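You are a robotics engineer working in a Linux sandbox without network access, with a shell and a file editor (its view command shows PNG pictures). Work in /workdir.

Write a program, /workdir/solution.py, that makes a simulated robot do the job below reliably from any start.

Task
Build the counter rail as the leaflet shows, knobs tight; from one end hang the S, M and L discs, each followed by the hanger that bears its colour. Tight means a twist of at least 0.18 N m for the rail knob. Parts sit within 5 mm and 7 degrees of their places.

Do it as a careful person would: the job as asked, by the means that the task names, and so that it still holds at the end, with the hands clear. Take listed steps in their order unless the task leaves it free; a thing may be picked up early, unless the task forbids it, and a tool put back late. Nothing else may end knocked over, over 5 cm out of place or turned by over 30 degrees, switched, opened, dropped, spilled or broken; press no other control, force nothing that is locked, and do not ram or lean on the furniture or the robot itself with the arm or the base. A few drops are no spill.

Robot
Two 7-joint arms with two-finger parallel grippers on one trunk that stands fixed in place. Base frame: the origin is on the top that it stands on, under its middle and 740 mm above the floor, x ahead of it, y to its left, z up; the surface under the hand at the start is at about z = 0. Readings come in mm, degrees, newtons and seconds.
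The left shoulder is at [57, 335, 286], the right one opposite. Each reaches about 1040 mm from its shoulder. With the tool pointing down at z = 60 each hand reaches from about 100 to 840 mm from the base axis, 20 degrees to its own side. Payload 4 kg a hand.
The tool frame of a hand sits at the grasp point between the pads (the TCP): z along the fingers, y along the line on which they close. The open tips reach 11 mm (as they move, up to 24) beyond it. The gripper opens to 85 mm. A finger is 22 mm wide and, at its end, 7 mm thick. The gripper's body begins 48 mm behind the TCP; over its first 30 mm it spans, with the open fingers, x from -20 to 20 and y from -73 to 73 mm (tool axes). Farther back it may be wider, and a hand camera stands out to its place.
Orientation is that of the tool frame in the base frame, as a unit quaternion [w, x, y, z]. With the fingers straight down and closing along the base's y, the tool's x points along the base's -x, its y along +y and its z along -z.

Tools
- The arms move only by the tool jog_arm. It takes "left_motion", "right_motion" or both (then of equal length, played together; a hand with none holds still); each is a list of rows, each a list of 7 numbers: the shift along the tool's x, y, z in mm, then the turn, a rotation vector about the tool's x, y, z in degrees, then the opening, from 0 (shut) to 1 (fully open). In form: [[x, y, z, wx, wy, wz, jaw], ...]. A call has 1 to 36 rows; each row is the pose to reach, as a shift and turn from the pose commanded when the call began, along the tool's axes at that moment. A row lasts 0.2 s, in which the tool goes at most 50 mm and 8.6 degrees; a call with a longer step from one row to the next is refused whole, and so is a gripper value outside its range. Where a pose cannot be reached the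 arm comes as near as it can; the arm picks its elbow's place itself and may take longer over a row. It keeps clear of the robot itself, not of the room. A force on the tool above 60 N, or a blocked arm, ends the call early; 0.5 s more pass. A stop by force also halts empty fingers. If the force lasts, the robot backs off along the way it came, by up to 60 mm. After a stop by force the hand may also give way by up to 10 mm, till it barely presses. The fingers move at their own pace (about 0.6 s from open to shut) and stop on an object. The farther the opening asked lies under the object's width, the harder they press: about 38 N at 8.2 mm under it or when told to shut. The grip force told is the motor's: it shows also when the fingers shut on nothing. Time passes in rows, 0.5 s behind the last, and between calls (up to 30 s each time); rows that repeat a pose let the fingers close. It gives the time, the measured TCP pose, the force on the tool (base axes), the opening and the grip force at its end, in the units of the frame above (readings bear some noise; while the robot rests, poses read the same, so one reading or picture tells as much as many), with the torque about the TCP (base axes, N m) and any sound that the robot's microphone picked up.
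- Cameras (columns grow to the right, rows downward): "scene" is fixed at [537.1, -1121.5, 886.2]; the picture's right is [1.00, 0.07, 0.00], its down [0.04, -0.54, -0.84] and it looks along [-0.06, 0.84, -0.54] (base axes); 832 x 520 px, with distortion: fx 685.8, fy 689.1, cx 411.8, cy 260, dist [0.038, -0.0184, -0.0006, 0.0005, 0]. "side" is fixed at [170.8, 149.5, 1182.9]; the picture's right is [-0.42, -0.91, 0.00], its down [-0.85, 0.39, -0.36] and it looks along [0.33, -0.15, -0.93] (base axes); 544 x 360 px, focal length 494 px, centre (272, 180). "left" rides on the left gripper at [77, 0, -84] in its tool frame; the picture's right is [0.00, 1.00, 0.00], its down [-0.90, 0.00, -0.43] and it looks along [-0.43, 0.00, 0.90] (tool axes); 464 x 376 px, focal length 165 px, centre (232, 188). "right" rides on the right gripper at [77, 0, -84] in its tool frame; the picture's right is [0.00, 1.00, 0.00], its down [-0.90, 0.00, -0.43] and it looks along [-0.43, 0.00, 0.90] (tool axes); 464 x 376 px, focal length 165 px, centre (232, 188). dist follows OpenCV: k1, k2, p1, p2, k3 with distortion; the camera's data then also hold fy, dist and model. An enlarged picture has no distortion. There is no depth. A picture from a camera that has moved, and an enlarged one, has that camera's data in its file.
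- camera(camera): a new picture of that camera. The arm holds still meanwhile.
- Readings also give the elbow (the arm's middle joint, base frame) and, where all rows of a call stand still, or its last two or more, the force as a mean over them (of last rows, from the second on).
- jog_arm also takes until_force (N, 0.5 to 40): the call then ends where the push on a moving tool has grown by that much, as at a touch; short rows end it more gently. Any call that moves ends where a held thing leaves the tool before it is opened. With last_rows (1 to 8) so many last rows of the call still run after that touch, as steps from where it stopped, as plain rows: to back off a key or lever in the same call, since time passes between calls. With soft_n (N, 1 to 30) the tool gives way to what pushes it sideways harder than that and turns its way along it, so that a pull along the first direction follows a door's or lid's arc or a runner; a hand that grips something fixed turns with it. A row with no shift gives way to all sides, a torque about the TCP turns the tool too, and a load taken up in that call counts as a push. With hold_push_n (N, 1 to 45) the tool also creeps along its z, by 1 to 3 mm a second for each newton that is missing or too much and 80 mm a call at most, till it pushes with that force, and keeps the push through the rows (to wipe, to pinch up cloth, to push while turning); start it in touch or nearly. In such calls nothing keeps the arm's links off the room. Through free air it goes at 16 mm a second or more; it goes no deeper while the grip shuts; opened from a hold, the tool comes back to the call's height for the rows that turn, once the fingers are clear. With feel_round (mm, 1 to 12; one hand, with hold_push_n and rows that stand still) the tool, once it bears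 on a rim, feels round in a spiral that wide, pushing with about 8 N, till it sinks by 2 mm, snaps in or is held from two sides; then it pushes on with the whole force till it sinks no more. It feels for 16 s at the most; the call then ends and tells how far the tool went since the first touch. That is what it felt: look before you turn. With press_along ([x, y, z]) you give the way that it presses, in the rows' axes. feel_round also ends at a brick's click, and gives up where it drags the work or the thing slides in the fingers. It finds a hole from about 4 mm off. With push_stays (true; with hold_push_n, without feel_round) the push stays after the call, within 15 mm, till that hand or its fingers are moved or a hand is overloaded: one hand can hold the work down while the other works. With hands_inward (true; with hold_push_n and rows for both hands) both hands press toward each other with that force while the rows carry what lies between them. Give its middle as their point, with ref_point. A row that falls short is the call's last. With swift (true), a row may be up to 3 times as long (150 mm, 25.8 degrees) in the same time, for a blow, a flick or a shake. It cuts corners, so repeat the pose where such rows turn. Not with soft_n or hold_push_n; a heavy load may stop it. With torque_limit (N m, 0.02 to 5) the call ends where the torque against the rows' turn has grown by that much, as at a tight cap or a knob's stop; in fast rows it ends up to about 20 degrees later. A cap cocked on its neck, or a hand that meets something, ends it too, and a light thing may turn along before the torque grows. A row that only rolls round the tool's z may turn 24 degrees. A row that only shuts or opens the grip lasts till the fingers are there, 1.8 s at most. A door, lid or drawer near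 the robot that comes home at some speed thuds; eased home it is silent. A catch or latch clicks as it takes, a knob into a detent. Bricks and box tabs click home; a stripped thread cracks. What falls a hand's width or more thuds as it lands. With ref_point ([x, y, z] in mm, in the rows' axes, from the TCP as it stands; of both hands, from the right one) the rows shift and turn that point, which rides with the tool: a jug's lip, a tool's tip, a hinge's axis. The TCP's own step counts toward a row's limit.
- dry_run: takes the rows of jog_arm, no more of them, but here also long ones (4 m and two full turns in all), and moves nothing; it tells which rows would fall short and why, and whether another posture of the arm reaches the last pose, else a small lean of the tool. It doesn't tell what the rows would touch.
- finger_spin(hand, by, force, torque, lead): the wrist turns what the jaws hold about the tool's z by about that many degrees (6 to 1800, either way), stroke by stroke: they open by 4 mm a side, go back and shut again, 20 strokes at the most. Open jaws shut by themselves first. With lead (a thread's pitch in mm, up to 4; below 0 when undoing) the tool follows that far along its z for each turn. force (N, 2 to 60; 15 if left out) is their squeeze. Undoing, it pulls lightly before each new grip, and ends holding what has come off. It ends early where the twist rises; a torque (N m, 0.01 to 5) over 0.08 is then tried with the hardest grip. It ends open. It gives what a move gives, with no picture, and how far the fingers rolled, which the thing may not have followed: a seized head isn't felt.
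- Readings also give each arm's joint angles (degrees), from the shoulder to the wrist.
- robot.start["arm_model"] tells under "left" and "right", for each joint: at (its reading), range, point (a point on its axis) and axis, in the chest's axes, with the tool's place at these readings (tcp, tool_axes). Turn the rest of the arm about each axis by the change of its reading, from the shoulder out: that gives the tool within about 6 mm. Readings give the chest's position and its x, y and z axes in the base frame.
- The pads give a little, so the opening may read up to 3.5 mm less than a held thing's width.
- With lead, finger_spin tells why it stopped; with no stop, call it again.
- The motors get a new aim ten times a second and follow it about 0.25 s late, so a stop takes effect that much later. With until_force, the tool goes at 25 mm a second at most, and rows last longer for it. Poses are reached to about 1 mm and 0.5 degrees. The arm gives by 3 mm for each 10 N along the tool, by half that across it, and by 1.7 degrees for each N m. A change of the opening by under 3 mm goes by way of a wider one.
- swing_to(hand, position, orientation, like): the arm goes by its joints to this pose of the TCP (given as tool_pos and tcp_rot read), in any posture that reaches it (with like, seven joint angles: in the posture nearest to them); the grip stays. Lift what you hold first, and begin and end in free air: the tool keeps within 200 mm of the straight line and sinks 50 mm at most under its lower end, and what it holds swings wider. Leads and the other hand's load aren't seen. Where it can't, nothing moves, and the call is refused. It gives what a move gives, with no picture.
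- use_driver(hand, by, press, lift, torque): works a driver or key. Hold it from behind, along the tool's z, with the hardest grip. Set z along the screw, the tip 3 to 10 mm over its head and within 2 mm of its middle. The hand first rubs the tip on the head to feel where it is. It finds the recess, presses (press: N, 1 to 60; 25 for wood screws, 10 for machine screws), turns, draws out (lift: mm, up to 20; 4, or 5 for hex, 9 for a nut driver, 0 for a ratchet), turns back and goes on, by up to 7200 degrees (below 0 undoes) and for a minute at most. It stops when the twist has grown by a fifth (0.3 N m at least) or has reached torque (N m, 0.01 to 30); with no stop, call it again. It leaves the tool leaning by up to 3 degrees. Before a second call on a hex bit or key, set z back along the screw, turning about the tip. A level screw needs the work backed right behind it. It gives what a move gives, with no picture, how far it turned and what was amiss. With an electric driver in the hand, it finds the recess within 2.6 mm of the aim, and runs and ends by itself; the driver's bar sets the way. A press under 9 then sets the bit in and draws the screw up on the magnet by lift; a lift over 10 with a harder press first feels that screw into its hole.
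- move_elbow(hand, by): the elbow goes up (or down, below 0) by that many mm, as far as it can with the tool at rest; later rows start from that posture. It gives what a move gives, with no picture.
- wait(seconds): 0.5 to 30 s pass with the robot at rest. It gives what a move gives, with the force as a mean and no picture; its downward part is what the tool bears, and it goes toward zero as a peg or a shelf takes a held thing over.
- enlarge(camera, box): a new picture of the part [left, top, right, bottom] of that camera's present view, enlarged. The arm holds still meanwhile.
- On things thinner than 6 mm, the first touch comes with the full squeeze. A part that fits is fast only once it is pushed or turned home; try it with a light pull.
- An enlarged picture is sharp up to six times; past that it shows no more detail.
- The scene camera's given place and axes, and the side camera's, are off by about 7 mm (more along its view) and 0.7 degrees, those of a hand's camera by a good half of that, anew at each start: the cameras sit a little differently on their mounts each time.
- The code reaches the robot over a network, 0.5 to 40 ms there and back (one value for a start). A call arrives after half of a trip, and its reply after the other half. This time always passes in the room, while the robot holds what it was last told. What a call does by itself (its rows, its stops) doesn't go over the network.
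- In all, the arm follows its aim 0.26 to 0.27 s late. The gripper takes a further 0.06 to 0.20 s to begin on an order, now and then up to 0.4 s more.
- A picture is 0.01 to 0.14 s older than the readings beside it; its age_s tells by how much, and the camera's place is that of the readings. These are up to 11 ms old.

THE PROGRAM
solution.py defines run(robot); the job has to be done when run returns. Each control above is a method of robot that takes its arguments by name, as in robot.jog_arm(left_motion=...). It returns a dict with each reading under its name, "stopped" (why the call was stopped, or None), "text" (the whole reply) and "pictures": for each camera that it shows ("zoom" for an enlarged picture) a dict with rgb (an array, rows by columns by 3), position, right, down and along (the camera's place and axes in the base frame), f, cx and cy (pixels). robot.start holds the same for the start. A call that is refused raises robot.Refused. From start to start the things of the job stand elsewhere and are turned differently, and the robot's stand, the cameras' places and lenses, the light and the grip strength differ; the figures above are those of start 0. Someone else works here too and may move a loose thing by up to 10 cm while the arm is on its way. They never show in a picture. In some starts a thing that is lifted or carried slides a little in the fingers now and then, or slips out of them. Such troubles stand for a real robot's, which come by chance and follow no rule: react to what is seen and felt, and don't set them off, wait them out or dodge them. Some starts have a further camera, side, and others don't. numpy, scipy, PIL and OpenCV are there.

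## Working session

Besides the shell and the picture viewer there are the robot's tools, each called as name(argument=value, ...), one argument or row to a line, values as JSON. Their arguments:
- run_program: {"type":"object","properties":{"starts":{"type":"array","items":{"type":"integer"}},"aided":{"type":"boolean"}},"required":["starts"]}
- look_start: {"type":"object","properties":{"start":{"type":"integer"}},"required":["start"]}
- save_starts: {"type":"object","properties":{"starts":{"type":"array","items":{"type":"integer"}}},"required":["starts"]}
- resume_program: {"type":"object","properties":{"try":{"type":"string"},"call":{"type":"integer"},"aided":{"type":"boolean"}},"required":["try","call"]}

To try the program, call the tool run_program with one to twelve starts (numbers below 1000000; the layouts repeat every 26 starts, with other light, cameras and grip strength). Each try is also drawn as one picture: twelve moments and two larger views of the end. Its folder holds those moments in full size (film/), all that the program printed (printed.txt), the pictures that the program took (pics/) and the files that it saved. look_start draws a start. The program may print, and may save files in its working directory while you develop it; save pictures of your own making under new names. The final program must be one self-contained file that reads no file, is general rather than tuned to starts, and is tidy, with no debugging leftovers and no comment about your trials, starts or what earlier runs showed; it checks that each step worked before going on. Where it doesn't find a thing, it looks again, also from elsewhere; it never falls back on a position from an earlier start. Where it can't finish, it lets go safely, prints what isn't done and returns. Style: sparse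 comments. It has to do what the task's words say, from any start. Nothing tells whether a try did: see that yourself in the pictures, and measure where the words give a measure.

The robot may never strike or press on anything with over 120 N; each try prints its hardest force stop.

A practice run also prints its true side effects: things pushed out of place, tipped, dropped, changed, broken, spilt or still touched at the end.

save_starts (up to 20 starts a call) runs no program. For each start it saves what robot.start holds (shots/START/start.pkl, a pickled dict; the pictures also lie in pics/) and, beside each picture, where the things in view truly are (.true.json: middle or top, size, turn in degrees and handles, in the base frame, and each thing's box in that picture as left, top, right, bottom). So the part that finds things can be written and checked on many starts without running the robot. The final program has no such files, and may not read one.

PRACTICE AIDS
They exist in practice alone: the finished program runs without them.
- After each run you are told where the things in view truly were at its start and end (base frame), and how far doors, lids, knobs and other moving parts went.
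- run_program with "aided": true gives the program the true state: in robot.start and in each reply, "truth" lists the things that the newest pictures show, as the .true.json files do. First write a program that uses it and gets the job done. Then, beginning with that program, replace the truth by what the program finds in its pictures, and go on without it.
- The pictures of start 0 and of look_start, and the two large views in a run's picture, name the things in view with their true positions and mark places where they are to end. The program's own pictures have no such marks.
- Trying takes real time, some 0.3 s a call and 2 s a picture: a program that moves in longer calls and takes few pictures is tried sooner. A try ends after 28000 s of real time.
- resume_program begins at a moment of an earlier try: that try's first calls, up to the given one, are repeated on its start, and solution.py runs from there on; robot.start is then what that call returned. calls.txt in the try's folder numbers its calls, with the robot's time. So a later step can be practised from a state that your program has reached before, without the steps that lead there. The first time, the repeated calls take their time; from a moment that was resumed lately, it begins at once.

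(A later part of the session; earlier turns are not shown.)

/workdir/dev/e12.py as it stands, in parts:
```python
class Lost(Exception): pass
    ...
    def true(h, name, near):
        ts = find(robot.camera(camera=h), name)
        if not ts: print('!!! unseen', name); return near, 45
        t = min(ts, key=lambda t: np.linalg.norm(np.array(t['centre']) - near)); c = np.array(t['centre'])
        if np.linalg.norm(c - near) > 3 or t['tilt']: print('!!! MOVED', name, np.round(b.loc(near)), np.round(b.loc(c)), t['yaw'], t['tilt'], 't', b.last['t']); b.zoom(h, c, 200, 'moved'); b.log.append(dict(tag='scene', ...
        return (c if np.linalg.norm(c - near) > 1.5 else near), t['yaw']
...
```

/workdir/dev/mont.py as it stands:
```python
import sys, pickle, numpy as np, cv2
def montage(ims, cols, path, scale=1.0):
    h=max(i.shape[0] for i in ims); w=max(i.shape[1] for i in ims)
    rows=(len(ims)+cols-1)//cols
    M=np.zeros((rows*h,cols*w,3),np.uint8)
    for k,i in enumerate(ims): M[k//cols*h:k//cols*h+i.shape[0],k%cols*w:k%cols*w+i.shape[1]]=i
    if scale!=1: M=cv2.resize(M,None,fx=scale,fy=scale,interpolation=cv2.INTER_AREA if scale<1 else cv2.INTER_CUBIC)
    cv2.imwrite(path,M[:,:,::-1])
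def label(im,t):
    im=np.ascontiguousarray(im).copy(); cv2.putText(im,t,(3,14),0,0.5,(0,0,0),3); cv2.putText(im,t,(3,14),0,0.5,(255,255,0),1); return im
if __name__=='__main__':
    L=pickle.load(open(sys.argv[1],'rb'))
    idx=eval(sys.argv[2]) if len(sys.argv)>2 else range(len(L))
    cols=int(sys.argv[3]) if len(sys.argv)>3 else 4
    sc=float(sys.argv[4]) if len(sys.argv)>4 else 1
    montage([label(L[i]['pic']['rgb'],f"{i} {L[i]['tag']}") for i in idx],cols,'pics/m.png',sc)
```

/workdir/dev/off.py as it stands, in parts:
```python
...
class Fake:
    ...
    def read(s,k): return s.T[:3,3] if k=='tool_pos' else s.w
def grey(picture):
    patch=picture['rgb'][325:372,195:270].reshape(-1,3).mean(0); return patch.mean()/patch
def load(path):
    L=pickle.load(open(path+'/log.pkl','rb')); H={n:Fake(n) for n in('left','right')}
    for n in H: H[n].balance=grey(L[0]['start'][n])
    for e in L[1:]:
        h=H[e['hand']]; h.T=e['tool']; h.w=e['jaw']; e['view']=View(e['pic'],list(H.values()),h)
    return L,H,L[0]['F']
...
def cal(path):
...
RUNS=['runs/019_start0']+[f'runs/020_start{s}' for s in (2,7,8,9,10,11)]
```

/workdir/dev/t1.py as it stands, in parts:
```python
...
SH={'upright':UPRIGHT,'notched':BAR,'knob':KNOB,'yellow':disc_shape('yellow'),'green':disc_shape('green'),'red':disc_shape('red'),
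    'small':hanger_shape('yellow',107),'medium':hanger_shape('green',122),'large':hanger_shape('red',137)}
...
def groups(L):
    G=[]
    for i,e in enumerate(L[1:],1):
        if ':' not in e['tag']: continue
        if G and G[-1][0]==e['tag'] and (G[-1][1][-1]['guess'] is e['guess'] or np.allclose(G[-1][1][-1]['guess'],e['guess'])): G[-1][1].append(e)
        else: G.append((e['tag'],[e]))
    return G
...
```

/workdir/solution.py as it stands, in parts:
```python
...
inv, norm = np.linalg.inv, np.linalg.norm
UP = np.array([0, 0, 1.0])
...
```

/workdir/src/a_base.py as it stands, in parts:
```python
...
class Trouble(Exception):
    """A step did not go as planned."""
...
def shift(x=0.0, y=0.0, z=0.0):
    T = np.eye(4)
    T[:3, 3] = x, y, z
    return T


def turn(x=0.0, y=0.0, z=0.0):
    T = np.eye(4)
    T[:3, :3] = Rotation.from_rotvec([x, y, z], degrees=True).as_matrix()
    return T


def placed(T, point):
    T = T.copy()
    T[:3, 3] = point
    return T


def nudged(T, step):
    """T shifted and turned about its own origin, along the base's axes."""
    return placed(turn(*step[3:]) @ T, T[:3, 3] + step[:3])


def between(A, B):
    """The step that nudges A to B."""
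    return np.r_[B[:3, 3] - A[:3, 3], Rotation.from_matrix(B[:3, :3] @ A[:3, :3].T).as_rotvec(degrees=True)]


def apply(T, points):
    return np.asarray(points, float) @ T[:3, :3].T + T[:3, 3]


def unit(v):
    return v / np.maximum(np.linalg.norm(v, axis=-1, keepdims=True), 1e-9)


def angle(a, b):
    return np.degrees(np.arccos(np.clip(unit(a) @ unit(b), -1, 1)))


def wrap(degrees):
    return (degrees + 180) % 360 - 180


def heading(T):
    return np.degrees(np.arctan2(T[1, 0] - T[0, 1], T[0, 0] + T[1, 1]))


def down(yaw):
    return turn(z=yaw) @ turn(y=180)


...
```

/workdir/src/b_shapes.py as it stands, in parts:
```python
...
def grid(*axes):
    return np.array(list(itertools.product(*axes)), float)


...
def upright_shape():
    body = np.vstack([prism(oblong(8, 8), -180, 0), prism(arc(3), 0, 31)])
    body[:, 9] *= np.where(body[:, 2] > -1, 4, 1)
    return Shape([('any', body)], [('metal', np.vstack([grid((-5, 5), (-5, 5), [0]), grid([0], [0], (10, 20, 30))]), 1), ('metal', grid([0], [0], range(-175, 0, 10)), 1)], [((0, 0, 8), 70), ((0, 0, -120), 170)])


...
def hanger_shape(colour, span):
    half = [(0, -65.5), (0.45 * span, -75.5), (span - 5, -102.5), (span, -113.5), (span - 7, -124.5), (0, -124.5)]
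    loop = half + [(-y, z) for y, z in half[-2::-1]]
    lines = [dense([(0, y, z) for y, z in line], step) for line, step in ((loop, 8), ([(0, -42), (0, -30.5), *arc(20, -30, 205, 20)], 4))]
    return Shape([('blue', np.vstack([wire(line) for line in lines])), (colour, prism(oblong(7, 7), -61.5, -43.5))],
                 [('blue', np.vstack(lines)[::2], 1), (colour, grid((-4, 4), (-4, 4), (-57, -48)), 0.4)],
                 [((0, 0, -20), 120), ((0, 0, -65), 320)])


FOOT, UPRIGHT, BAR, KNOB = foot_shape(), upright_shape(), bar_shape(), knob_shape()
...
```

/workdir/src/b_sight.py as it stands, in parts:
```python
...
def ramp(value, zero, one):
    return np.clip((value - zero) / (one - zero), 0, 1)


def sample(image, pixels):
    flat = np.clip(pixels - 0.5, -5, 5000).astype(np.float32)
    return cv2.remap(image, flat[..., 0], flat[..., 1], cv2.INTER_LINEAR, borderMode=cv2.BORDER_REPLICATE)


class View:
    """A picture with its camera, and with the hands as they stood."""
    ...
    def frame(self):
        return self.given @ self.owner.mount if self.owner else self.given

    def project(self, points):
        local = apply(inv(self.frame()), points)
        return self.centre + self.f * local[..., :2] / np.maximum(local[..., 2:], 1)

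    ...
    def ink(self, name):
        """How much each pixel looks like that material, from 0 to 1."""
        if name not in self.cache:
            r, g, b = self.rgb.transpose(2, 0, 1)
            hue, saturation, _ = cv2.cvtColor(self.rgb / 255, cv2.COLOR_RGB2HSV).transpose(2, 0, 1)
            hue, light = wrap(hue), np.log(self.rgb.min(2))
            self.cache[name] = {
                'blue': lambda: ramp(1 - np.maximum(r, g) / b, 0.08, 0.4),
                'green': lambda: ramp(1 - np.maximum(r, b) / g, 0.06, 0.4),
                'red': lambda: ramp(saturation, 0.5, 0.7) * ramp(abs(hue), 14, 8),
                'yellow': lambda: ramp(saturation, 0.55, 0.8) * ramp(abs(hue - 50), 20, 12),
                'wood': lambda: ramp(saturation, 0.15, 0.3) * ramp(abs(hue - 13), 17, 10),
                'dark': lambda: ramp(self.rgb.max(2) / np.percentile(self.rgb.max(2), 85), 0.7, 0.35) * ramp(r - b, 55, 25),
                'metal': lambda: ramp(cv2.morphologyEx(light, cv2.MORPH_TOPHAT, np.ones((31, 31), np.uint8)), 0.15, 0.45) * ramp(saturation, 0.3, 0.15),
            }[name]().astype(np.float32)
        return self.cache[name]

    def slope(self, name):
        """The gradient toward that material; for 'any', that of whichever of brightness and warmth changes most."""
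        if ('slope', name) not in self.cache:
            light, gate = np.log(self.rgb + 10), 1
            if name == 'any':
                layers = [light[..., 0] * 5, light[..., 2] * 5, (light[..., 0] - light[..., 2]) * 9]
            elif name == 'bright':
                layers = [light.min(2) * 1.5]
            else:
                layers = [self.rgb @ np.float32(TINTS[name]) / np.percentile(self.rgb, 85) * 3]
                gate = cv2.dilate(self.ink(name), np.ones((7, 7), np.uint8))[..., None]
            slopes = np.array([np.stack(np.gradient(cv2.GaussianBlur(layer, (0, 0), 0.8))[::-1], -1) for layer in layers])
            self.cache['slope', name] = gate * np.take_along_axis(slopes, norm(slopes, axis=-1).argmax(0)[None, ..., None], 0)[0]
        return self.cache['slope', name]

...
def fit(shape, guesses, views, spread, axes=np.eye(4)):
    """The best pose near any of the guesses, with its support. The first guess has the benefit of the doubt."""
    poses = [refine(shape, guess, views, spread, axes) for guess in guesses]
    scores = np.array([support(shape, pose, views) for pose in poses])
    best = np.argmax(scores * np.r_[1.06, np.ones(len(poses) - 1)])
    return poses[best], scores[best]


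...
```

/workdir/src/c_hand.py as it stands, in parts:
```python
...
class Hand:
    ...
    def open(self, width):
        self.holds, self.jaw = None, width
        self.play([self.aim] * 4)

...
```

View /workdir/pics/m.png

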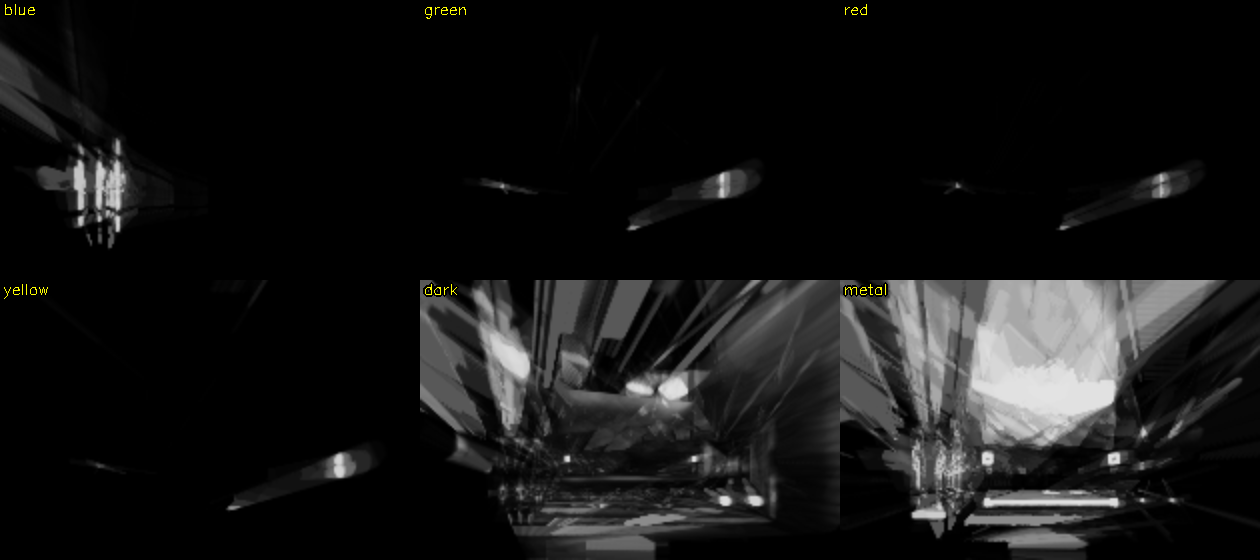

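```bash
cd /workdir && cat > src/b_survey.py <<'EOF'


class Survey:
    """Where each material is in the space over the table, as far as the views agree on it."""
    CELL, SIZE, CORNER = 6, (210, 135, 44), (-630, -240, 0)

    def __init__(self, views, frame, inks):
        self.views, self.frame = views, frame @ shift(*self.CORNER)
        cells = np.moveaxis(np.indices(self.SIZE, np.float32), 0, -1).reshape(self.SIZE[0], -1, 3) * self.CELL
        totals = np.zeros((len(inks) + 1, *cells.shape[:2]), np.float32)
        for view in views:
            pixels, clear = view.project(apply(self.frame, cells)), view.clear()
            width = 2 * int(view.f / 150 * (view.owner is not None)) + 1
            for total, layer in zip(totals, [cv2.dilate(view.ink(ink), np.ones((width, width), np.uint8)) for ink in inks] + [1]):
                total += sample(layer * clear, pixels)
        self.volumes = {ink: ((total / (totals[-1] + 1.5)) ** 2).reshape(self.SIZE) for ink, total in zip(inks, totals)}
        x, y, z = (cells + self.CORNER).reshape(*self.SIZE, 3).transpose(3, 0, 1, 2)
        clutter = ((z > 60) & ((abs(x) > 450) | (y > 160))) | ((abs(x) < 290) & (y > 130) & (y < 300))
        for ink in {'metal', 'dark', 'plumb'} & set(inks):
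            self.volumes[ink][clutter] = 0

    def cells(self, points):
        index = np.round(apply(inv(self.frame), points) / self.CELL).astype(int)
        return tuple(np.clip(index[..., k], 0, n - 1) for k, n in enumerate(self.SIZE))

    def erase(self, shape, pose):
        mask = np.zeros(self.SIZE, bool)
        mask[self.cells(apply(pose, shape.points))] = True
        mask = ndimage.binary_dilation(mask, iterations=2)
        for volume in self.volumes.values():
            volume[mask] = 0

    def search(self, shape, height=None, count=6):
        """Likely (pose, score) of the shape: random poses climb toward its materials. With `height` it stands upright there."""
        rng, n = np.random.default_rng(0), 2400
        ink, points, _ = shape.marks[0]
        weights = sum(self.volumes[ink] for ink, _, weight in shape.marks if weight > 0).astype(float) ** 3 + 1e-12
        if height is not None:
            levels = np.arange(self.SIZE[2]) * self.CELL - height
            weights *= (levels > points[:, 2].min() - 5) & (levels < points[:, 2].max() + 5)
        seeds = np.unravel_index(rng.choice(weights.size, n, p=weights.ravel() / weights.sum()), self.SIZE)
        pivots, spots = points[rng.integers(len(points), size=n)], apply(self.frame, np.transpose(seeds) * self.CELL)
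        turnable, movable = np.ones((2, 3)) if height is None else (UP, 1 - UP)
        if height is not None:
            spots[:, 2] = self.frame[2, 3] + height + pivots[:, 2]
        turns = Rotation.from_quat(rng.normal(size=(n, 4)) * [*turnable, 1])

        def score(turns, spots):
            total = 0
            for ink, points, weight in shape.marks:
                world = (points - pivots[:, None]) @ turns.as_matrix().transpose(0, 2, 1) + spots[:, None]
                total += weight * (volumes[ink][self.cells(world)] * (world[..., 2] > self.frame[2, 3] - 4)).mean(1)
            return total

        for blur, keep in ((1.5, 900), (0.8, 500), (0.4, 500)):
            volumes = {ink: ndimage.gaussian_filter(self.volumes[ink], blur) for ink, _, _ in shape.marks}
            scores = score(turns, spots)
            for _ in range(40):
                jolt = rng.normal(size=(2, *spots.shape)) * blur * rng.uniform(0.1, 1, (2, len(spots), 1)) ** 2
                tried = Rotation.from_rotvec(0.4 * jolt[0] * turnable) * turns, spots + 10 * jolt[1] * movable
                better = np.maximum(scores, score(*tried))
                won, scores = (better > scores)[:, None], better
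                turns, spots = Rotation.from_quat(np.where(won, tried[0].as_quat(), turns.as_quat())), np.where(won, tried[1], spots)
            best = np.argsort(-scores)[:keep]
            turns, spots, pivots, scores = turns[best], spots[best], pivots[best], scores[best]
        found, middle = [], shape.points.mean(0)
        for rotation, spot, pivot, merit in zip(turns, spots, pivots, scores):
            pose = shift(*spot) @ turn(*rotation.as_rotvec(degrees=True)) @ shift(*-pivot)
            if len(found) < count and all(norm(apply(pose, middle) - apply(other, middle)) > 20 for other, _ in found):
                found.append((pose, merit))
        return found
EOF
python - <<'EOF'
s=open('src/b_sight.py').read()
s=s.replace("            }[name]().astype","                'plumb': self.plumb,\n            }[name]().astype")
s=s.replace("    def slope(self, name):",'''    def plumb(self):
        """Edges that could be upright lines."""
        rows, columns = np.indices(self.rgb.shape[:2])
        x, y, z = self.frame()[2, :3]
        way, slope = unit(np.dstack([x * self.f - z * (columns - self.centre[0]), y * self.f - z * (rows - self.centre[1])])), self.slope('any')
        return ramp(abs(slope[..., 0] * way[..., 1] - slope[..., 1] * way[..., 0]) - 3 * abs((slope * way).sum(-1)), 0.03, 0.15)

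    def slope(self, name):''')
open('src/b_sight.py','w').write(s)
s=open('src/b_shapes.py').read()
s=s.replace("[('metal', np.vstack([grid((-5, 5), (-5, 5), [0]), grid([0], [0], (10, 20, 30))]), 1), ('metal', grid([0], [0], range(-175, 0, 10)), 1)]","[('metal', grid([0], [0], range(-175, 31, 10)), 1), ('plumb', grid((-7, 7), (-7, 7), range(-150, 0, 15)), 2)]")
s=s.replace("(-57, -48)), 0.4)","(-57, -48)), 0.8)")
open('src/b_shapes.py','w').write(s)
EOF
cat > dev/t5.py <<'EOF'
exec(open('/workdir/dev/t1.py').read().split("if __name__")[0])
REST={'notched':(29,[(0,-130)]),'upright':(191,[(280,80),(370,80)]),'knob':(25,[(280,-125),(370,-125)]),'yellow':(48,[(385,-20)]),'green':(48,[(275,-20)]),'red':(48,[(330,-20)]),'small':(138.5,[(-334,-20)]),'medium':(138.5,[(-389,-20)]),'large':(138.5,[(-279,-20)])}
for path in RUNS[int(sys.argv[1]):int(sys.argv[2])]:
    L,H,F=cal(path); V=[e['view'] for e in L[1:] if e['tag'] in('survey','post')]
    t=time.time(); S=Survey(V,F,('blue','green','red','yellow','dark','metal','plumb')); print(path,'volume',round(time.time()-t,1))
    S.erase(FOOT,F)
    if len(sys.argv)>3:
        montage([label(cv2.resize(np.dstack([(S.volumes[k].max(2).T[::-1]*255).astype(np.uint8)]*3),None,fx=2,fy=2),k) for k in ('dark','metal','plumb')],3,'pics/m.png')
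    for name in ('notched','upright','upright','knob','knob','yellow','green','red','small','medium','large'):
        t=time.time(); sh=SH[name]; C=S.search(sh,REST[name][0]); t1=time.time()-t
        out=[]
        for c,m in C:
            G=[c@turn(z=a) for a in ((0,30,60) if name=='upright' else (0,180) if name in('small','medium','large') else (0,))]
            out.append(fit(sh,G,V[1::2],(8,8,2,2,2,15)))
        k=np.argmax([o[1]**2*m for o,(c,m) in zip(out,C)]); P=out[k][0]
        S.erase(sh,P); q=between(np.eye(4),inv(F)@P); err=min(norm(q[:2]-r) for r in REST[name][1])
        if len(sys.argv)>3 or err>1.5 or k: print(f"  {name:8s} k={k} err {err:.1f} {q.round(1)} sup",np.round([o[1] for o in out],2),np.round([m for c,m in C],2),f't={t1:.1f},{time.time()-t-t1:.1f}')
EOF
python dev/t5.py 3 4 x; (python dev/t5.py 0 3 > /tmp/a.txt & python dev/t5.py 4 7 > /tmp/b.txt; wait); cat /tmp/a.txt /tmp/b.txt
```

```text
runs/020_start8 volume 5.2
  notched  k=0 err 1.0 [   0.1 -131.    28.3    0.1   -8.8 -179.7] sup [0.57 0.18 0.16 0.17 0.17 0.15] [0.72 0.5  0.49 0.48 0.48 0.47] t=1.0,0.5
  upright  k=0 err 0.7 [ 279.4   79.6  190.7    0.4    0.3 -176.6] sup [0.55 0.29 0.29 0.25 0.29 0.29] [0.81 0.81 0.77 0.76 0.76 0.76] t=1.2,0.8
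  upright  k=0 err 265.4 [ 55.5 -61.7 191.2  -1.4  -2.3 145.1] sup [0.29 0.26 0.25 0.25 0.28 0.3 ] [0.81 0.77 0.76 0.76 0.74 0.72] t=1.2,1.0
  knob     k=0 err 0.3 [ 280.2 -125.2   24.9    0.    -0.  -163.4] sup [0.68 0.68 0.09] [0.68 0.64 0.3 ] t=0.9,0.2
  knob     k=0 err 0.2 [ 370.  -125.2   24.6   -0.1   -0.1   17.1] sup [0.69 0.12 0.23] [0.64 0.31 0.27] t=0.7,0.1
  yellow   k=0 err 0.4 [385.3 -19.7  47.3  -0.8  -0.  179.5] sup [0.49] [0.53] t=0.7,0.1
  green    k=0 err 0.2 [274.9 -20.2  48.1  -0.4  -0.1 179.8] sup [0.46] [0.53] t=0.7,0.1
  red      k=0 err 0.3 [330.3 -19.8  46.9   0.1  -0.  179.9] sup [0.49] [0.43] t=0.7,0.1
  small    k=0 err 0.3 [-334.2  -20.1  139.3    0.     0.4   -0. ] sup [0.46 0.47 0.4  0.39 0.39 0.01] [0.57 0.47 0.43 0.34 0.33 0.29] t=1.3,1.3
  medium   k=0 err 0.4 [-389.4  -20.2  139.     0.     0.4    0. ] sup [0.51 0.51] [0.73 0.48] t=1.3,0.5
  large    k=0 err 0.4 [-279.4  -20.   138.9    0.     0.4   -0.1] sup [0.62] [0.68] t=1.4,0.3
runs/019_start0 volume 5.5
  notched  k=0 err 451.8 [ -20.4  321.3   31.1    0.3   -1.7 -176.9] sup [0.26 0.2  0.19 0.17 0.21 0.19] [0.55 0.55 0.52 0.51 0.5  0.49] t=1.0,0.7
  upright  k=0 err 242.3 [  82.   -59.7  189.9   -0.9   -0.3 -136.6] sup [0.31 0.31 0.28 0.28 0.24 0.3 ] [0.78 0.76 0.75 0.73 0.73 0.71] t=1.3,1.0
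runs/020_start2 volume 5.8
  notched  k=5 err 667.0 [-170.1  515.    28.9    0.1   -0.1   82. ] sup [0.19 0.19 0.18 0.16 0.   0.28] [0.55 0.54 0.54 0.54 0.53 0.53] t=1.2,0.4
  upright  k=3 err 0.6 [279.9  79.4 190.8   0.9   0.2 -86.2] sup [0.32 0.3  0.31 0.59 0.28 0.27] [0.81 0.76 0.75 0.74 0.74 0.7 ] t=1.3,0.9
  upright  k=0 err 267.0 [ 51.5 -58.2 192.5   1.   -0.6 179.2] sup [0.31 0.27 0.3  0.3  0.29 0.27] [0.81 0.76 0.75 0.73 0.72 0.71] t=1.4,1.0
runs/020_start7 volume 5.5
  notched  k=5 err 525.4 [-107.5  384.3   29.7   -0.9    1.1  177.5] sup [0.23 0.   0.   0.   0.   0.31] [0.53 0.53 0.53 0.53 0.53 0.53] t=1.1,0.2
  upright  k=2 err 0.3 [279.8  79.7 190.8  -0.1   0.  -87.6] sup [0.36 0.28 0.57 0.28 0.31 0.27] [0.83 0.8  0.79 0.75 0.75 0.74] t=1.4,0.9
  upright  k=0 err 277.5 [ 41.7 -62.2 190.    0.9   1.1  58.6] sup [0.29 0.29 0.27 0.28 0.29 0.3 ] [0.83 0.8  0.75 0.74 0.72 0.72] t=1.3,0.9
runs/020_start9 volume 5.3
  upright  k=0 err 264.6 [ 54.5 -58.4 193.3   1.   -0.2 -89.6] sup [0.34 0.3  0.24 0.29 0.25 0.32] [0.78 0.77 0.73 0.7  0.7  0.68] t=1.2,0.9
  upright  k=0 err 343.4 [-34.4 -57.9 187.9  -0.3  -0.6 179.8] sup [0.3  0.23 0.25 0.3  0.31 0.29] [0.77 0.73 0.7  0.69 0.68 0.68] t=1.3,1.0
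runs/020_start10 volume 5.8
  notched  k=4 err 475.9 [-27.  345.2  30.2  -0.5  -0.2  12.2] sup [0.12 0.12 0.12 0.12 0.21 0.14] [0.63 0.63 0.58 0.58 0.58 0.57] t=1.1,0.8
  upright  k=1 err 0.2 [279.9  79.8 190.9   0.5   0.  -89.1] sup [0.33 0.62 0.3  0.3  0.33 0.33] [0.79 0.78 0.76 0.72 0.7  0.7 ] t=1.5,0.9
  upright  k=4 err 0.1 [369.9  80.  190.3  -0.   -0.5  90.8] sup [0.28 0.3  0.28 0.33 0.65 0.31] [0.79 0.77 0.72 0.71 0.69 0.69] t=1.5,0.9
runs/020_start11 volume 5.4
  notched  k=4 err 518.3 [ 47.2 386.2  28.9   0.4   0.3  25.5] sup [0.17 0.17 0.15 0.2  0.22 0.17] [0.57 0.57 0.55 0.55 0.54 0.54] t=1.1,0.6
  upright  k=4 err 0.2 [370.2  79.9 190.   -0.   -0.4  90.3] sup [0.31 0.31 0.29 0.28 0.66 0.26] [0.86 0.83 0.81 0.79 0.78 0.75] t=1.3,0.9
  upright  k=5 err 275.7 [ 41.4 -58.1 190.9  -0.5  -0.6 178.9] sup [0.31 0.28 0.28 0.29 0.27 0.34] [0.86 0.83 0.81 0.79 0.77 0.76] t=1.3,1.0
```

View /workdir/pics/m.png

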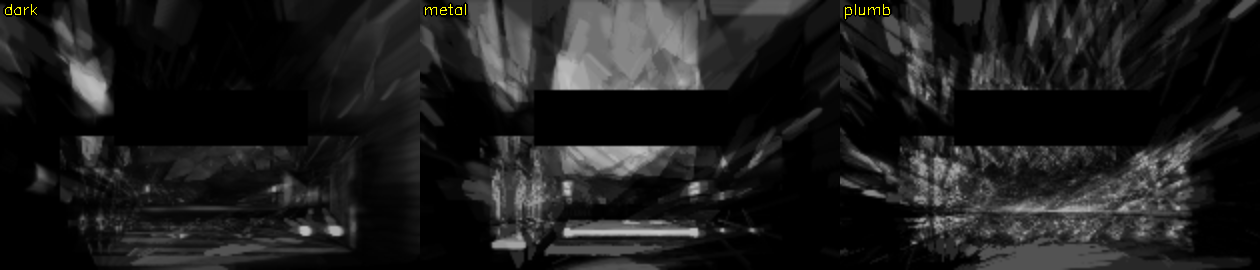

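```bash
cd /workdir && python - <<'EOF'
s=open('src/b_survey.py').read()
old=s[s.index("        clutter = "):s.index("    def cells(")]
new='''        clutter = ((z > 60) & (abs(x) > 450)) | ((y > 130) & ((z > 60) | (abs(x) < 290)))
        for ink in {'metal', 'dark', 'plumb'} & set(inks):
            volume = self.volumes[ink]
            flanks = [ndimage.grey_opening(volume, size) for size in ((7, 7, 1), (1, 7, 7), (7, 1, 7))[:3 if ink == 'plumb' else 1]]
            self.volumes[ink] = (volume - np.max(flanks, axis=0)) * ~clutter

'''
s=s.replace(old,new).replace("count=6","count=12")
open('src/b_survey.py','w').write(s)
EOF
sed -i "s/for name in ('notched','upright','upright','knob','knob','yellow','green','red','small','medium','large'):/for name in ('notched','upright','upright','knob','knob'):/; s/if len(sys.argv)>3 or err>1.5 or k: print/print/; s/for o in out\],2),np.round(\[m for c,m in C\],2)/for o in out],2)[:6],np.round([m for c,m in C],2)[:6]/" dev/t5.py
(python dev/t5.py 0 4 x > /tmp/a.txt & python dev/t5.py 4 7 > /tmp/b.txt; wait); cat /tmp/a.txt /tmp/b.txt | sed 's/\[[^]]*\] sup/sup/'
```

```text
runs/019_start0 volume 6.0
  notched  k=0 err 0.9 sup [0.66 0.48 0.46 0.49 0.52 0.48] [0.71 0.63 0.61 0.59 0.58 0.56] t=1.0,1.6
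  upright  k=0 err 0.4 sup [0.64 0.66 0.29 0.2  0.27 0.32] [0.63 0.57 0.53 0.47 0.47 0.46] t=1.3,1.3
  upright  k=0 err 0.1 sup [0.66 0.29 0.2  0.26 0.3  0.26] [0.57 0.53 0.47 0.47 0.46 0.45] t=1.2,1.0
  knob     k=0 err 0.3 sup [0.77] [0.68] t=0.7,0.1
  knob     k=0 err 0.3 sup [0.72] [0.63] t=0.7,0.0
runs/020_start2 volume 5.6
  notched  k=0 err 1.0 sup [0.63 0.48 0.44 0.46 0.49 0.44] [0.71 0.64 0.61 0.6  0.58 0.57] t=1.0,1.0
  upright  k=0 err 0.8 sup [0.58 0.25 0.63 0.24 0.26 0.22] [0.59 0.5  0.49 0.48 0.41 0.39] t=1.2,0.9
  upright  k=3 err 0.5 sup [0.25 0.24 0.31 0.63 0.25 0.21] [0.5  0.48 0.48 0.44 0.41 0.39] t=1.3,0.8
  knob     k=0 err 0.3 sup [0.73 0.7 ] [0.66 0.63] t=0.7,0.1
  knob     k=0 err 0.5 sup [0.7] [0.64] t=0.7,0.0
runs/020_start7 volume 6.1
  notched  k=0 err 0.9 sup [0.6  0.45 0.42 0.42 0.48 0.27] [0.71 0.64 0.61 0.59 0.58 0.56] t=1.0,1.1
  upright  k=0 err 0.3 sup [0.57 0.62 0.29 0.22 0.25 0.26] [0.63 0.5  0.49 0.47 0.46 0.43] t=1.3,0.9
  upright  k=0 err 0.1 sup [0.62 0.24 0.24 0.29 0.29 0.31] [0.49 0.49 0.47 0.43 0.42 0.42] t=1.3,1.0
  knob     k=0 err 0.2 sup [0.74 0.71] [0.64 0.63] t=0.7,0.1
  knob     k=0 err 0.3 sup [0.71] [0.63] t=0.8,0.0
runs/020_start8 volume 5.2
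  notched  k=0 err 1.0 sup [0.57 0.4  0.4  0.42 0.44 0.42] [0.72 0.65 0.63 0.6  0.59 0.57] t=1.0,1.1
  upright  k=0 err 0.7 sup [0.55 0.23 0.38 0.25 0.19 0.28] [0.66 0.51 0.51 0.49 0.43 0.39] t=1.3,0.7
  upright  k=1 err 3.4 sup [0.22 0.41 0.26 0.22 0.26 0.18] [0.51 0.51 0.49 0.43 0.42 0.4 ] t=1.4,1.1
  knob     k=0 err 0.3 sup [0.68] [0.68] t=0.7,0.1
  knob     k=0 err 0.2 sup [0.68] [0.64] t=0.7,0.0
runs/020_start9 volume 5.9
  notched  k=0 err 0.9 sup [0.59 0.42 0.4  0.4  0.41 0.43] [0.71 0.64 0.62 0.6  0.59 0.57] t=1.0,1.1
  upright  k=3 err 0.3 sup [0.52 0.22 0.26 0.57 0.26 0.2 ] [0.53 0.49 0.49 0.48 0.41 0.4 ] t=1.3,1.2
  upright  k=0 err 0.4 sup [0.52 0.23 0.25 0.26 0.2  0.28] [0.53 0.49 0.49 0.41 0.4  0.39] t=1.2,0.9
  knob     k=0 err 0.3 sup [0.71 0.68] [0.66 0.63] t=0.7,0.1
  knob     k=0 err 0.3 sup [0.69] [0.63] t=0.7,0.0
runs/020_start10 volume 5.6
  notched  k=0 err 0.8 sup [0.69 0.52 0.47 0.5  0.53 0.48] [0.72 0.64 0.62 0.6  0.59 0.57] t=1.0,1.1
  upright  k=0 err 0.2 sup [0.62 0.33 0.26 0.26 0.2  0.28] [0.61 0.59 0.54 0.48 0.43 0.41] t=1.3,0.8
  upright  k=2 err 5.7 sup [0.33 0.29 0.38 0.27 0.22 0.27] [0.59 0.54 0.5  0.48 0.42 0.42] t=1.3,0.8
  knob     k=0 err 0.2 sup [0.8  0.77] [0.68 0.63] t=0.7,0.1
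  knob     k=0 err 0.1 sup [0.77] [0.64] t=0.7,0.0
runs/020_start11 volume 5.5
  notched  k=0 err 1.0 sup [0.69 0.54 0.48 0.5  0.52 0.49] [0.71 0.64 0.61 0.59 0.58 0.56] t=1.1,1.3
  upright  k=0 err 0.2 sup [0.66 0.6  0.27 0.28 0.29 0.17] [0.66 0.55 0.48 0.47 0.47 0.43] t=1.4,0.9
  upright  k=0 err 0.3 sup [0.59 0.26 0.27 0.26 0.19 0.26] [0.55 0.48 0.47 0.45 0.43 0.41] t=1.3,0.9
  knob     k=0 err 0.1 sup [0.77 0.75] [0.67 0.64] t=0.7,0.1
  knob     k=0 err 0.1 sup [0.75] [0.64] t=0.7,0.0
```

```bash
cd /workdir && cat > dev/t6.py <<'EOF'
exec(open('/workdir/dev/off.py').read())
import json
for s in range(int(sys.argv[1]),int(sys.argv[2])):
    st=pickle.load(open(f'shots/{s}/start.pkl','rb'))
    H={n:Fake(n) for n in('left','right')}
    for n in H:
        h=Hand(None,n,st); H[n].T=h.pose(); H[n].balance=grey(st['pictures'][n])
    V=[View(p,list(H.values()),H.get(n)) for n,p in st['pictures'].items()]
    tr=[t for t in json.load(open(f'shots/{s}/pics/000_scene.true.json'))['things'] if 'notched' in t['name']][0] if 0 else None
    j=json.load(open(f'shots/{s}/pics/000_scene.true.json')); j=j if isinstance(j,list) else j['things']
    f=[t for t in j if 'foot' in t['name']][0]
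    t=time.time(); S=Survey(V,shift(550)@turn(z=90),['wood']); C=S.search(FOOT,0,3)
    P=C[0][0]; print(s,len(V),(P[:2,3]-f['centre'][:2]).round(0),round(wrap(2*(heading(P)-45))/2,1),np.round([m for _,m in C],2),round(time.time()-t,1),end=' | ' if s%2==0 else '\n')
EOF
(python dev/t6.py 0 20 > /tmp/a.txt & python dev/t6.py 20 40 > /tmp/b.txt; wait); cat /tmp/a.txt /tmp/b.txt
cat > dev/t7.py <<'EOF'
exec(open('/workdir/dev/t1.py').read().split("if __name__")[0])
L,H,F=cal('runs/020_start10'); ims=[]
for tag,es in groups(L):
    if tag in('yellow:placed','green:placed','red:placed'):
        name=tag.split(':')[0]; V=[e['view'] for e in es]
        P,s=fit(SH[name],[es[0]['guess']],V,(5,5,5,3,3,3))
        z,y=np.mgrid[40:0:-.1,20:-20:-.1]
        im=sample(V[-1].rgb,V[-1].project(apply(P,np.dstack([0*y-2,y,z])))).clip(0,255).astype(np.uint8).copy()
        im[::50]=255; im[:,::50]=255; ims.append(im)
montage(ims,3,'pics/m.png')
EOF
python dev/t7.py
```

```text
0 4 [-7.  1.] 0.6 [0.44 0.39 0.38] 2.7 | 1 4 [ 3. -5.] -0.7 [0.39 0.36 0.35] 2.6
2 4 [-1. -3.] 0.7 [0.42 0.41 0.37] 2.6 | 3 4 [ 0. -0.] -0.7 [0.42 0.4  0.37] 2.6
4 4 [ 6. -6.] 0.5 [0.32 0.29 0.28] 2.8 | 5 4 [-4.  2.] 0.7 [0.38 0.36 0.33] 2.4
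6 4 [-1.  1.] 0.6 [0.35 0.32 0.3 ] 2.6 | 7 4 [ 5. -1.] 0.4 [0.43 0.4  0.39] 2.5
8 4 [-3. -6.] 0.6 [0.3  0.29 0.29] 2.5 | 9 4 [0. 1.] 1.0 [0.42 0.39 0.38] 2.5
10 4 [2. 4.] -0.6 [0.43 0.4  0.38] 2.5 | 11 4 [-0. -4.] -0.2 [0.4  0.37 0.35] 2.6
12 4 [ 6. -9.] -0.6 [0.38 0.34 0.34] 2.5 | 13 4 [-1.  0.] 0.7 [0.35 0.33 0.31] 2.5
14 4 [-1. -4.] 0.0 [0.35 0.32 0.32] 2.5 | 15 4 [ 2. -6.] 0.8 [0.31 0.27 0.26] 2.5
16 4 [5. 7.] 0.8 [0.4  0.38 0.36] 2.5 | 17 4 [2. 0.] 0.8 [0.38 0.34 0.34] 2.5
18 4 [ 2. -2.] -0.5 [0.44 0.4  0.39] 2.6 | 19 4 [-3.  1.] -0.7 [0.41 0.38 0.37] 2.5
20 4 [ 3. -1.] 1.2 [0.36 0.33 0.32] 2.7 | 21 4 [2. 1.] 0.7 [0.36 0.33 0.32] 2.7
22 4 [-10.  12.] -0.4 [0.24 0.23 0.22] 2.5 | 23 4 [ 4. -5.] 0.4 [0.3  0.28 0.27] 2.6
24 4 [3. 2.] -0.6 [0.42 0.38 0.37] 2.6 | 25 4 [0. 8.] 1.0 [0.44 0.4  0.38] 2.5
26 4 [ 2. -2.] 0.4 [0.39 0.37 0.35] 2.6 | Traceback (most recent call last):
  File "/workdir/dev/t6.py", line 11, in <module>
    f=[t for t in j if 'foot' in t['name']][0]
      ~~~~~~~~~~~~~~~~~~~~~~~~~~~~~~~~~~~~~^^^
IndexError: list index out of range
```

View /workdir/pics/m.png

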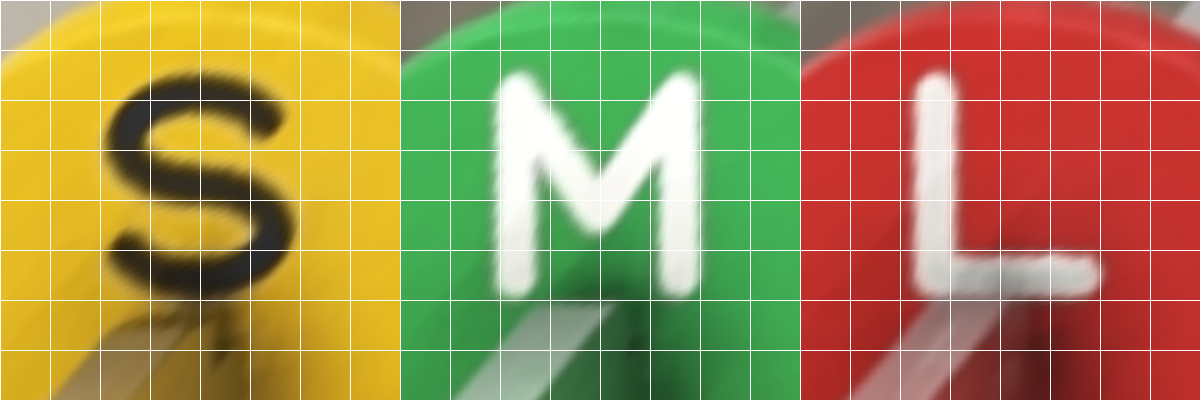

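```bash
cd /workdir && cat > src/c_hand.py <<'EOF'


# Hands

CAMERA = shift(77, 0, -84) @ turn(y=-25.5) @ turn(z=90)
FOCAL, UPPER_ARM, FOREARM, WRIST, REACH = 165.3, 420, 314, 309.5, 708


class Hand:
    def __init__(self, robot, name, readings):
        self.robot, self.name, self.readings = robot, name, readings
        self.side = 1 if name == 'left' else -1
        self.shoulder = np.array(readings['chest position']) + [60, 330 * self.side, 0]
        self.aim, self.jaw, self.posture = self.pose(), 85.0, self.read('joint angles')
        self.mount, self.other, self.holds = np.eye(4), None, None
        grey_palm = readings['pictures'][name]['rgb'][325:372, 195:270].mean((0, 1))
        self.balance = grey_palm.mean() / grey_palm

    def read(self, what):
        return np.array(self.readings[f'{self.name}_{what}'], float)

    def pose(self):
        T = shift(*self.read('tool_pos'))
        T[:3, :3] = Rotation.from_quat(np.roll(self.read('tcp_rot'), -1)).as_matrix()
        return T

    def call(self, control, **arguments):
        try:
            reply = getattr(self.robot, control)(**arguments)
        except self.robot.Refused as refusal:
            raise Trouble(f'{control} was refused: {refusal}')
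        self.readings.update(reply)
        return reply

    def bearing(self, T):
        x, y, _ = T[:3, 3] - self.shoulder
        return np.degrees(np.arctan2(y, x))

    def strain(self, T):
        """How awkward the pose is with the elbow up; infinite where it is out of reach."""
        arm = apply(T, [0, 0, -WRIST]) - self.shoulder
        length, way = norm(arm), unit(arm)
        if not 250 < length < REACH:
            return np.inf
        along = (length ** 2 + UPPER_ARM ** 2 - FOREARM ** 2) / (2 * length)
        forearm = arm - along * way - np.sqrt(UPPER_ARM ** 2 - along ** 2) * unit(UP - way * way[2])
        bend = angle(forearm, T[:3, 2])
        roll = abs(wrap(heading(T @ turn(y=180)) - self.bearing(T) - 180))
        return np.inf if bend > 117 or roll > 168 else 0.05 * roll + max(roll - 130, 0) + max(bend - 100, 0)

    def drawn_in(self, T):
        """T, moved level toward the shoulder until it is in reach."""
        arm = apply(T, [0, 0, -WRIST]) - self.shoulder
        excess = norm(arm[:2]) - np.sqrt(max(REACH ** 2 - arm[2] ** 2, 0))
        return shift(*-unit(arm[:2]) * max(excess, 0)) @ T

    def path(self, start, goal, speed=None, spin=38):
        """Poses 0.2 s apart; the hand rolls the way round that the wrist has room for."""
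        speed = speed or (110 if self.holds else 180)
        yaw0, yaw1 = heading(start @ turn(y=180)), heading(goal @ turn(y=180))
        roll = -self.side * self.read('joint angles')[6] - wrap(self.bearing(goal) - self.bearing(self.aim))
        yaw = wrap(yaw1 - yaw0)
        if abs(yaw) > 15:
            yaw = min(yaw + np.array([0, -360, 360]), key=lambda d: abs(d) + 100 * max(0, abs(roll + d) - 176))
        lean0, lean1 = turn(z=-yaw0) @ start, turn(z=-yaw1) @ goal
        lean = between(lean0, lean1)[3:]
        way = goal[:3, 3] - start[:3, 3]
        rows = int(np.ceil(5 * max(norm(way) / speed, (norm(lean) + abs(yaw)) / spin, 0.1)))
        return [placed(turn(z=yaw0 + yaw * t) @ turn(*lean * t) @ lean0, start[:3, 3] + way * t)
                for t in np.arange(1, rows + 1) / rows]

    def play(self, poses, **options):
        """Runs through the poses; tells whether a touch ended that early."""
        while poses:
            part, poses = poses[:21], poses[21:]
            rows = [[*between(np.eye(4), inv(self.aim) @ T).tolist(), self.jaw / 85] for T in part]
            reply = self.call('jog_arm', **{f'{self.name}_motion': rows}, **options)
            start, self.aim, now = self.aim, part[-1], self.pose()
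            short = 'out of reach' in reply['text']
            touched = 'as much as was asked' in (reply['stopped'] or '')
            if touched:
                line = [nudged(A, between(A, B) * t) for A, B in zip([start] + part, part) for t in np.linspace(0, 1, 9)]
                self.aim = min(line, key=lambda T: norm(between(T, now) * [1, 1, 1, 2, 2, 2]))
            elif short or reply['stopped'] or 'hold_push_n' in options:
                self.aim = now
            if self.holds and abs(self.read('gripper_width') - self.holds) > 0.3 * self.holds + 0.8:
                raise Trouble('the part slipped in the fingers')
            if short or (reply['stopped'] and not touched):
                raise Trouble(reply['stopped'] or next(line for line in reply['text'].splitlines() if 'out of reach' in line))
            if touched:
                return True
        return False

    def move(self, goal, speed=None, spin=38, **options):
        return self.play(self.path(self.aim, goal, speed, spin), **options)

    def travel(self, goal):
        """A move through free air, kept within reach on the way."""
        self.play([self.drawn_in(T) for T in self.path(self.aim, goal)])

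    def touch(self, goal, force, speed=12):
        return self.move(goal, speed, 10, until_force=force)

    def rest(self):
        self.play([self.aim] * 2)

    def swing(self, goal, like=None):
        """Goes by the joints. Going to the aim itself undoes the drift that stops leave between it and the robot's."""
        like = self.read('joint angles') if like is None else like
        quaternion = np.roll(Rotation.from_matrix(goal[:3, :3]).as_quat(), 1)
        self.call('swing_to', hand=self.name, position=goal[:3, 3].tolist(), orientation=quaternion.tolist(), like=like.tolist())
        self.aim = goal

    def open(self, width):
        self.holds, self.jaw = None, min(width, 85)
        self.play([self.aim] * 4)

    def grip(self, width):
        self.jaw = 0.0
        self.play([self.aim] * 5)
        if abs(self.read('gripper_width') - width) > 0.12 * width + 1:
            raise Trouble(f'the fingers closed to {self.read("gripper_width")} mm, not to {width}')
        self.holds = width

    def faces(self, point):
        x, y, z = apply(inv(self.pose() @ CAMERA), point)
        return abs(x) < 1.45 * z and abs(y) < 1.15 * z

    def look(self, point=None, size=None):
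        """A picture, enlarged to show `size` mm round the point if that is given."""
        if point is None:
            picture = self.call('camera', camera=self.name)['pictures'][self.name]
        else:
            x, y, z = apply(inv(self.pose() @ CAMERA @ self.mount), point)
            z = max(z, 20)
            half = np.clip(FOCAL * size / z / 2, 31.4, 187) * np.array([464 / 376, 1])
            middle = np.clip(np.array([232, 188]) + FOCAL * np.array([x, y]) / z, half, [464, 376] - half)
            picture = self.call('enlarge', camera=self.name, box=[*(middle - half).tolist(), *(middle + half).tolist()])['pictures']['zoom']
        return View(picture, (self, self.other), self)
EOF
cat > dev/t8.py <<'EOF'
exec(open('/workdir/dev/off.py').read())
st=pickle.load(open('shots/0/start.pkl','rb')); h=Hand(None,'left',st); r=Hand(None,'right',st)
g=shift(0,27,16)@turn(x=-26)@down(90)
for F in (shift(487.83,35.07)@turn(z=45),shift(452.6,-.2)@turn(z=45)):
    for nx in (-75,125):
        print([round(h.strain(F@shift(nx,y,z)@turn(x=a)@g)) if np.isfinite(h.strain(F@shift(nx,y,z)@turn(x=a)@g)) else 'inf' for y,z,a in ((45,400,0),(90,395,20),(92,362,35),(52,318,38),(19,274,35),(3.8,246,30),(0,205,0))])
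    print([h.strain(F@T) for T in (shift(370,80,185+70)@down(90),shift(370,80,185)@down(90),shift(280,-125,40+70)@down(90),shift(385,-20,81+70)@down(90),shift(0,-130,112)@down(180),shift(-390,7,155)@turn(x=-26)@down(90))], r.strain(F@shift(-330,-340,400)@turn(z=25)@turn(y=-60)@down(180)))
L,H,F=cal('runs/020_start10')
v=[e['view'] for e in L[1:] if e['tag']=='end']
v2=[e['view'] for e in L[1:] if e['tag']=='survey']
def rect(v,z,x0,x1,y0,y1,s=2):
    y,x=np.mgrid[y1:y0:-1/s,x0:x1:1/s]; im=sample(v.rgb,v.project(apply(F,np.dstack([x,y,0*x+z])))).clip(0,255).astype(np.uint8).copy()
    im[::50*s]=255; im[:,::50*s]=255; return im
montage([rect(v[0],55,-450,-200,-200,150),rect(v[0],30,-150,150,-200,150),rect(v2[1],30,200,450,-200,150)],3,'pics/m.png',0.8)
EOF
python dev/t8.py
```

```text
[0, 0, 2, 1, 0, 0, 0]
[1, 1, 6, 6, 1, 1, 1]
[np.float64(2.35388677048966), np.float64(2.35388677048966), inf, inf, np.float64(4.083555088451675), np.float64(1.5206487111738056)] 6.082229290330543
[0, 0, 2, 1, 0, 0, 0]
[1, 1, 5, 4, 1, 1, 1]
[np.float64(2.1910606884718193), np.float64(2.1910606884718193), inf, np.float64(1.9457389762248285), np.float64(4.3035639207566705), np.float64(1.7220979693944116)] 10.79085958052697
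```

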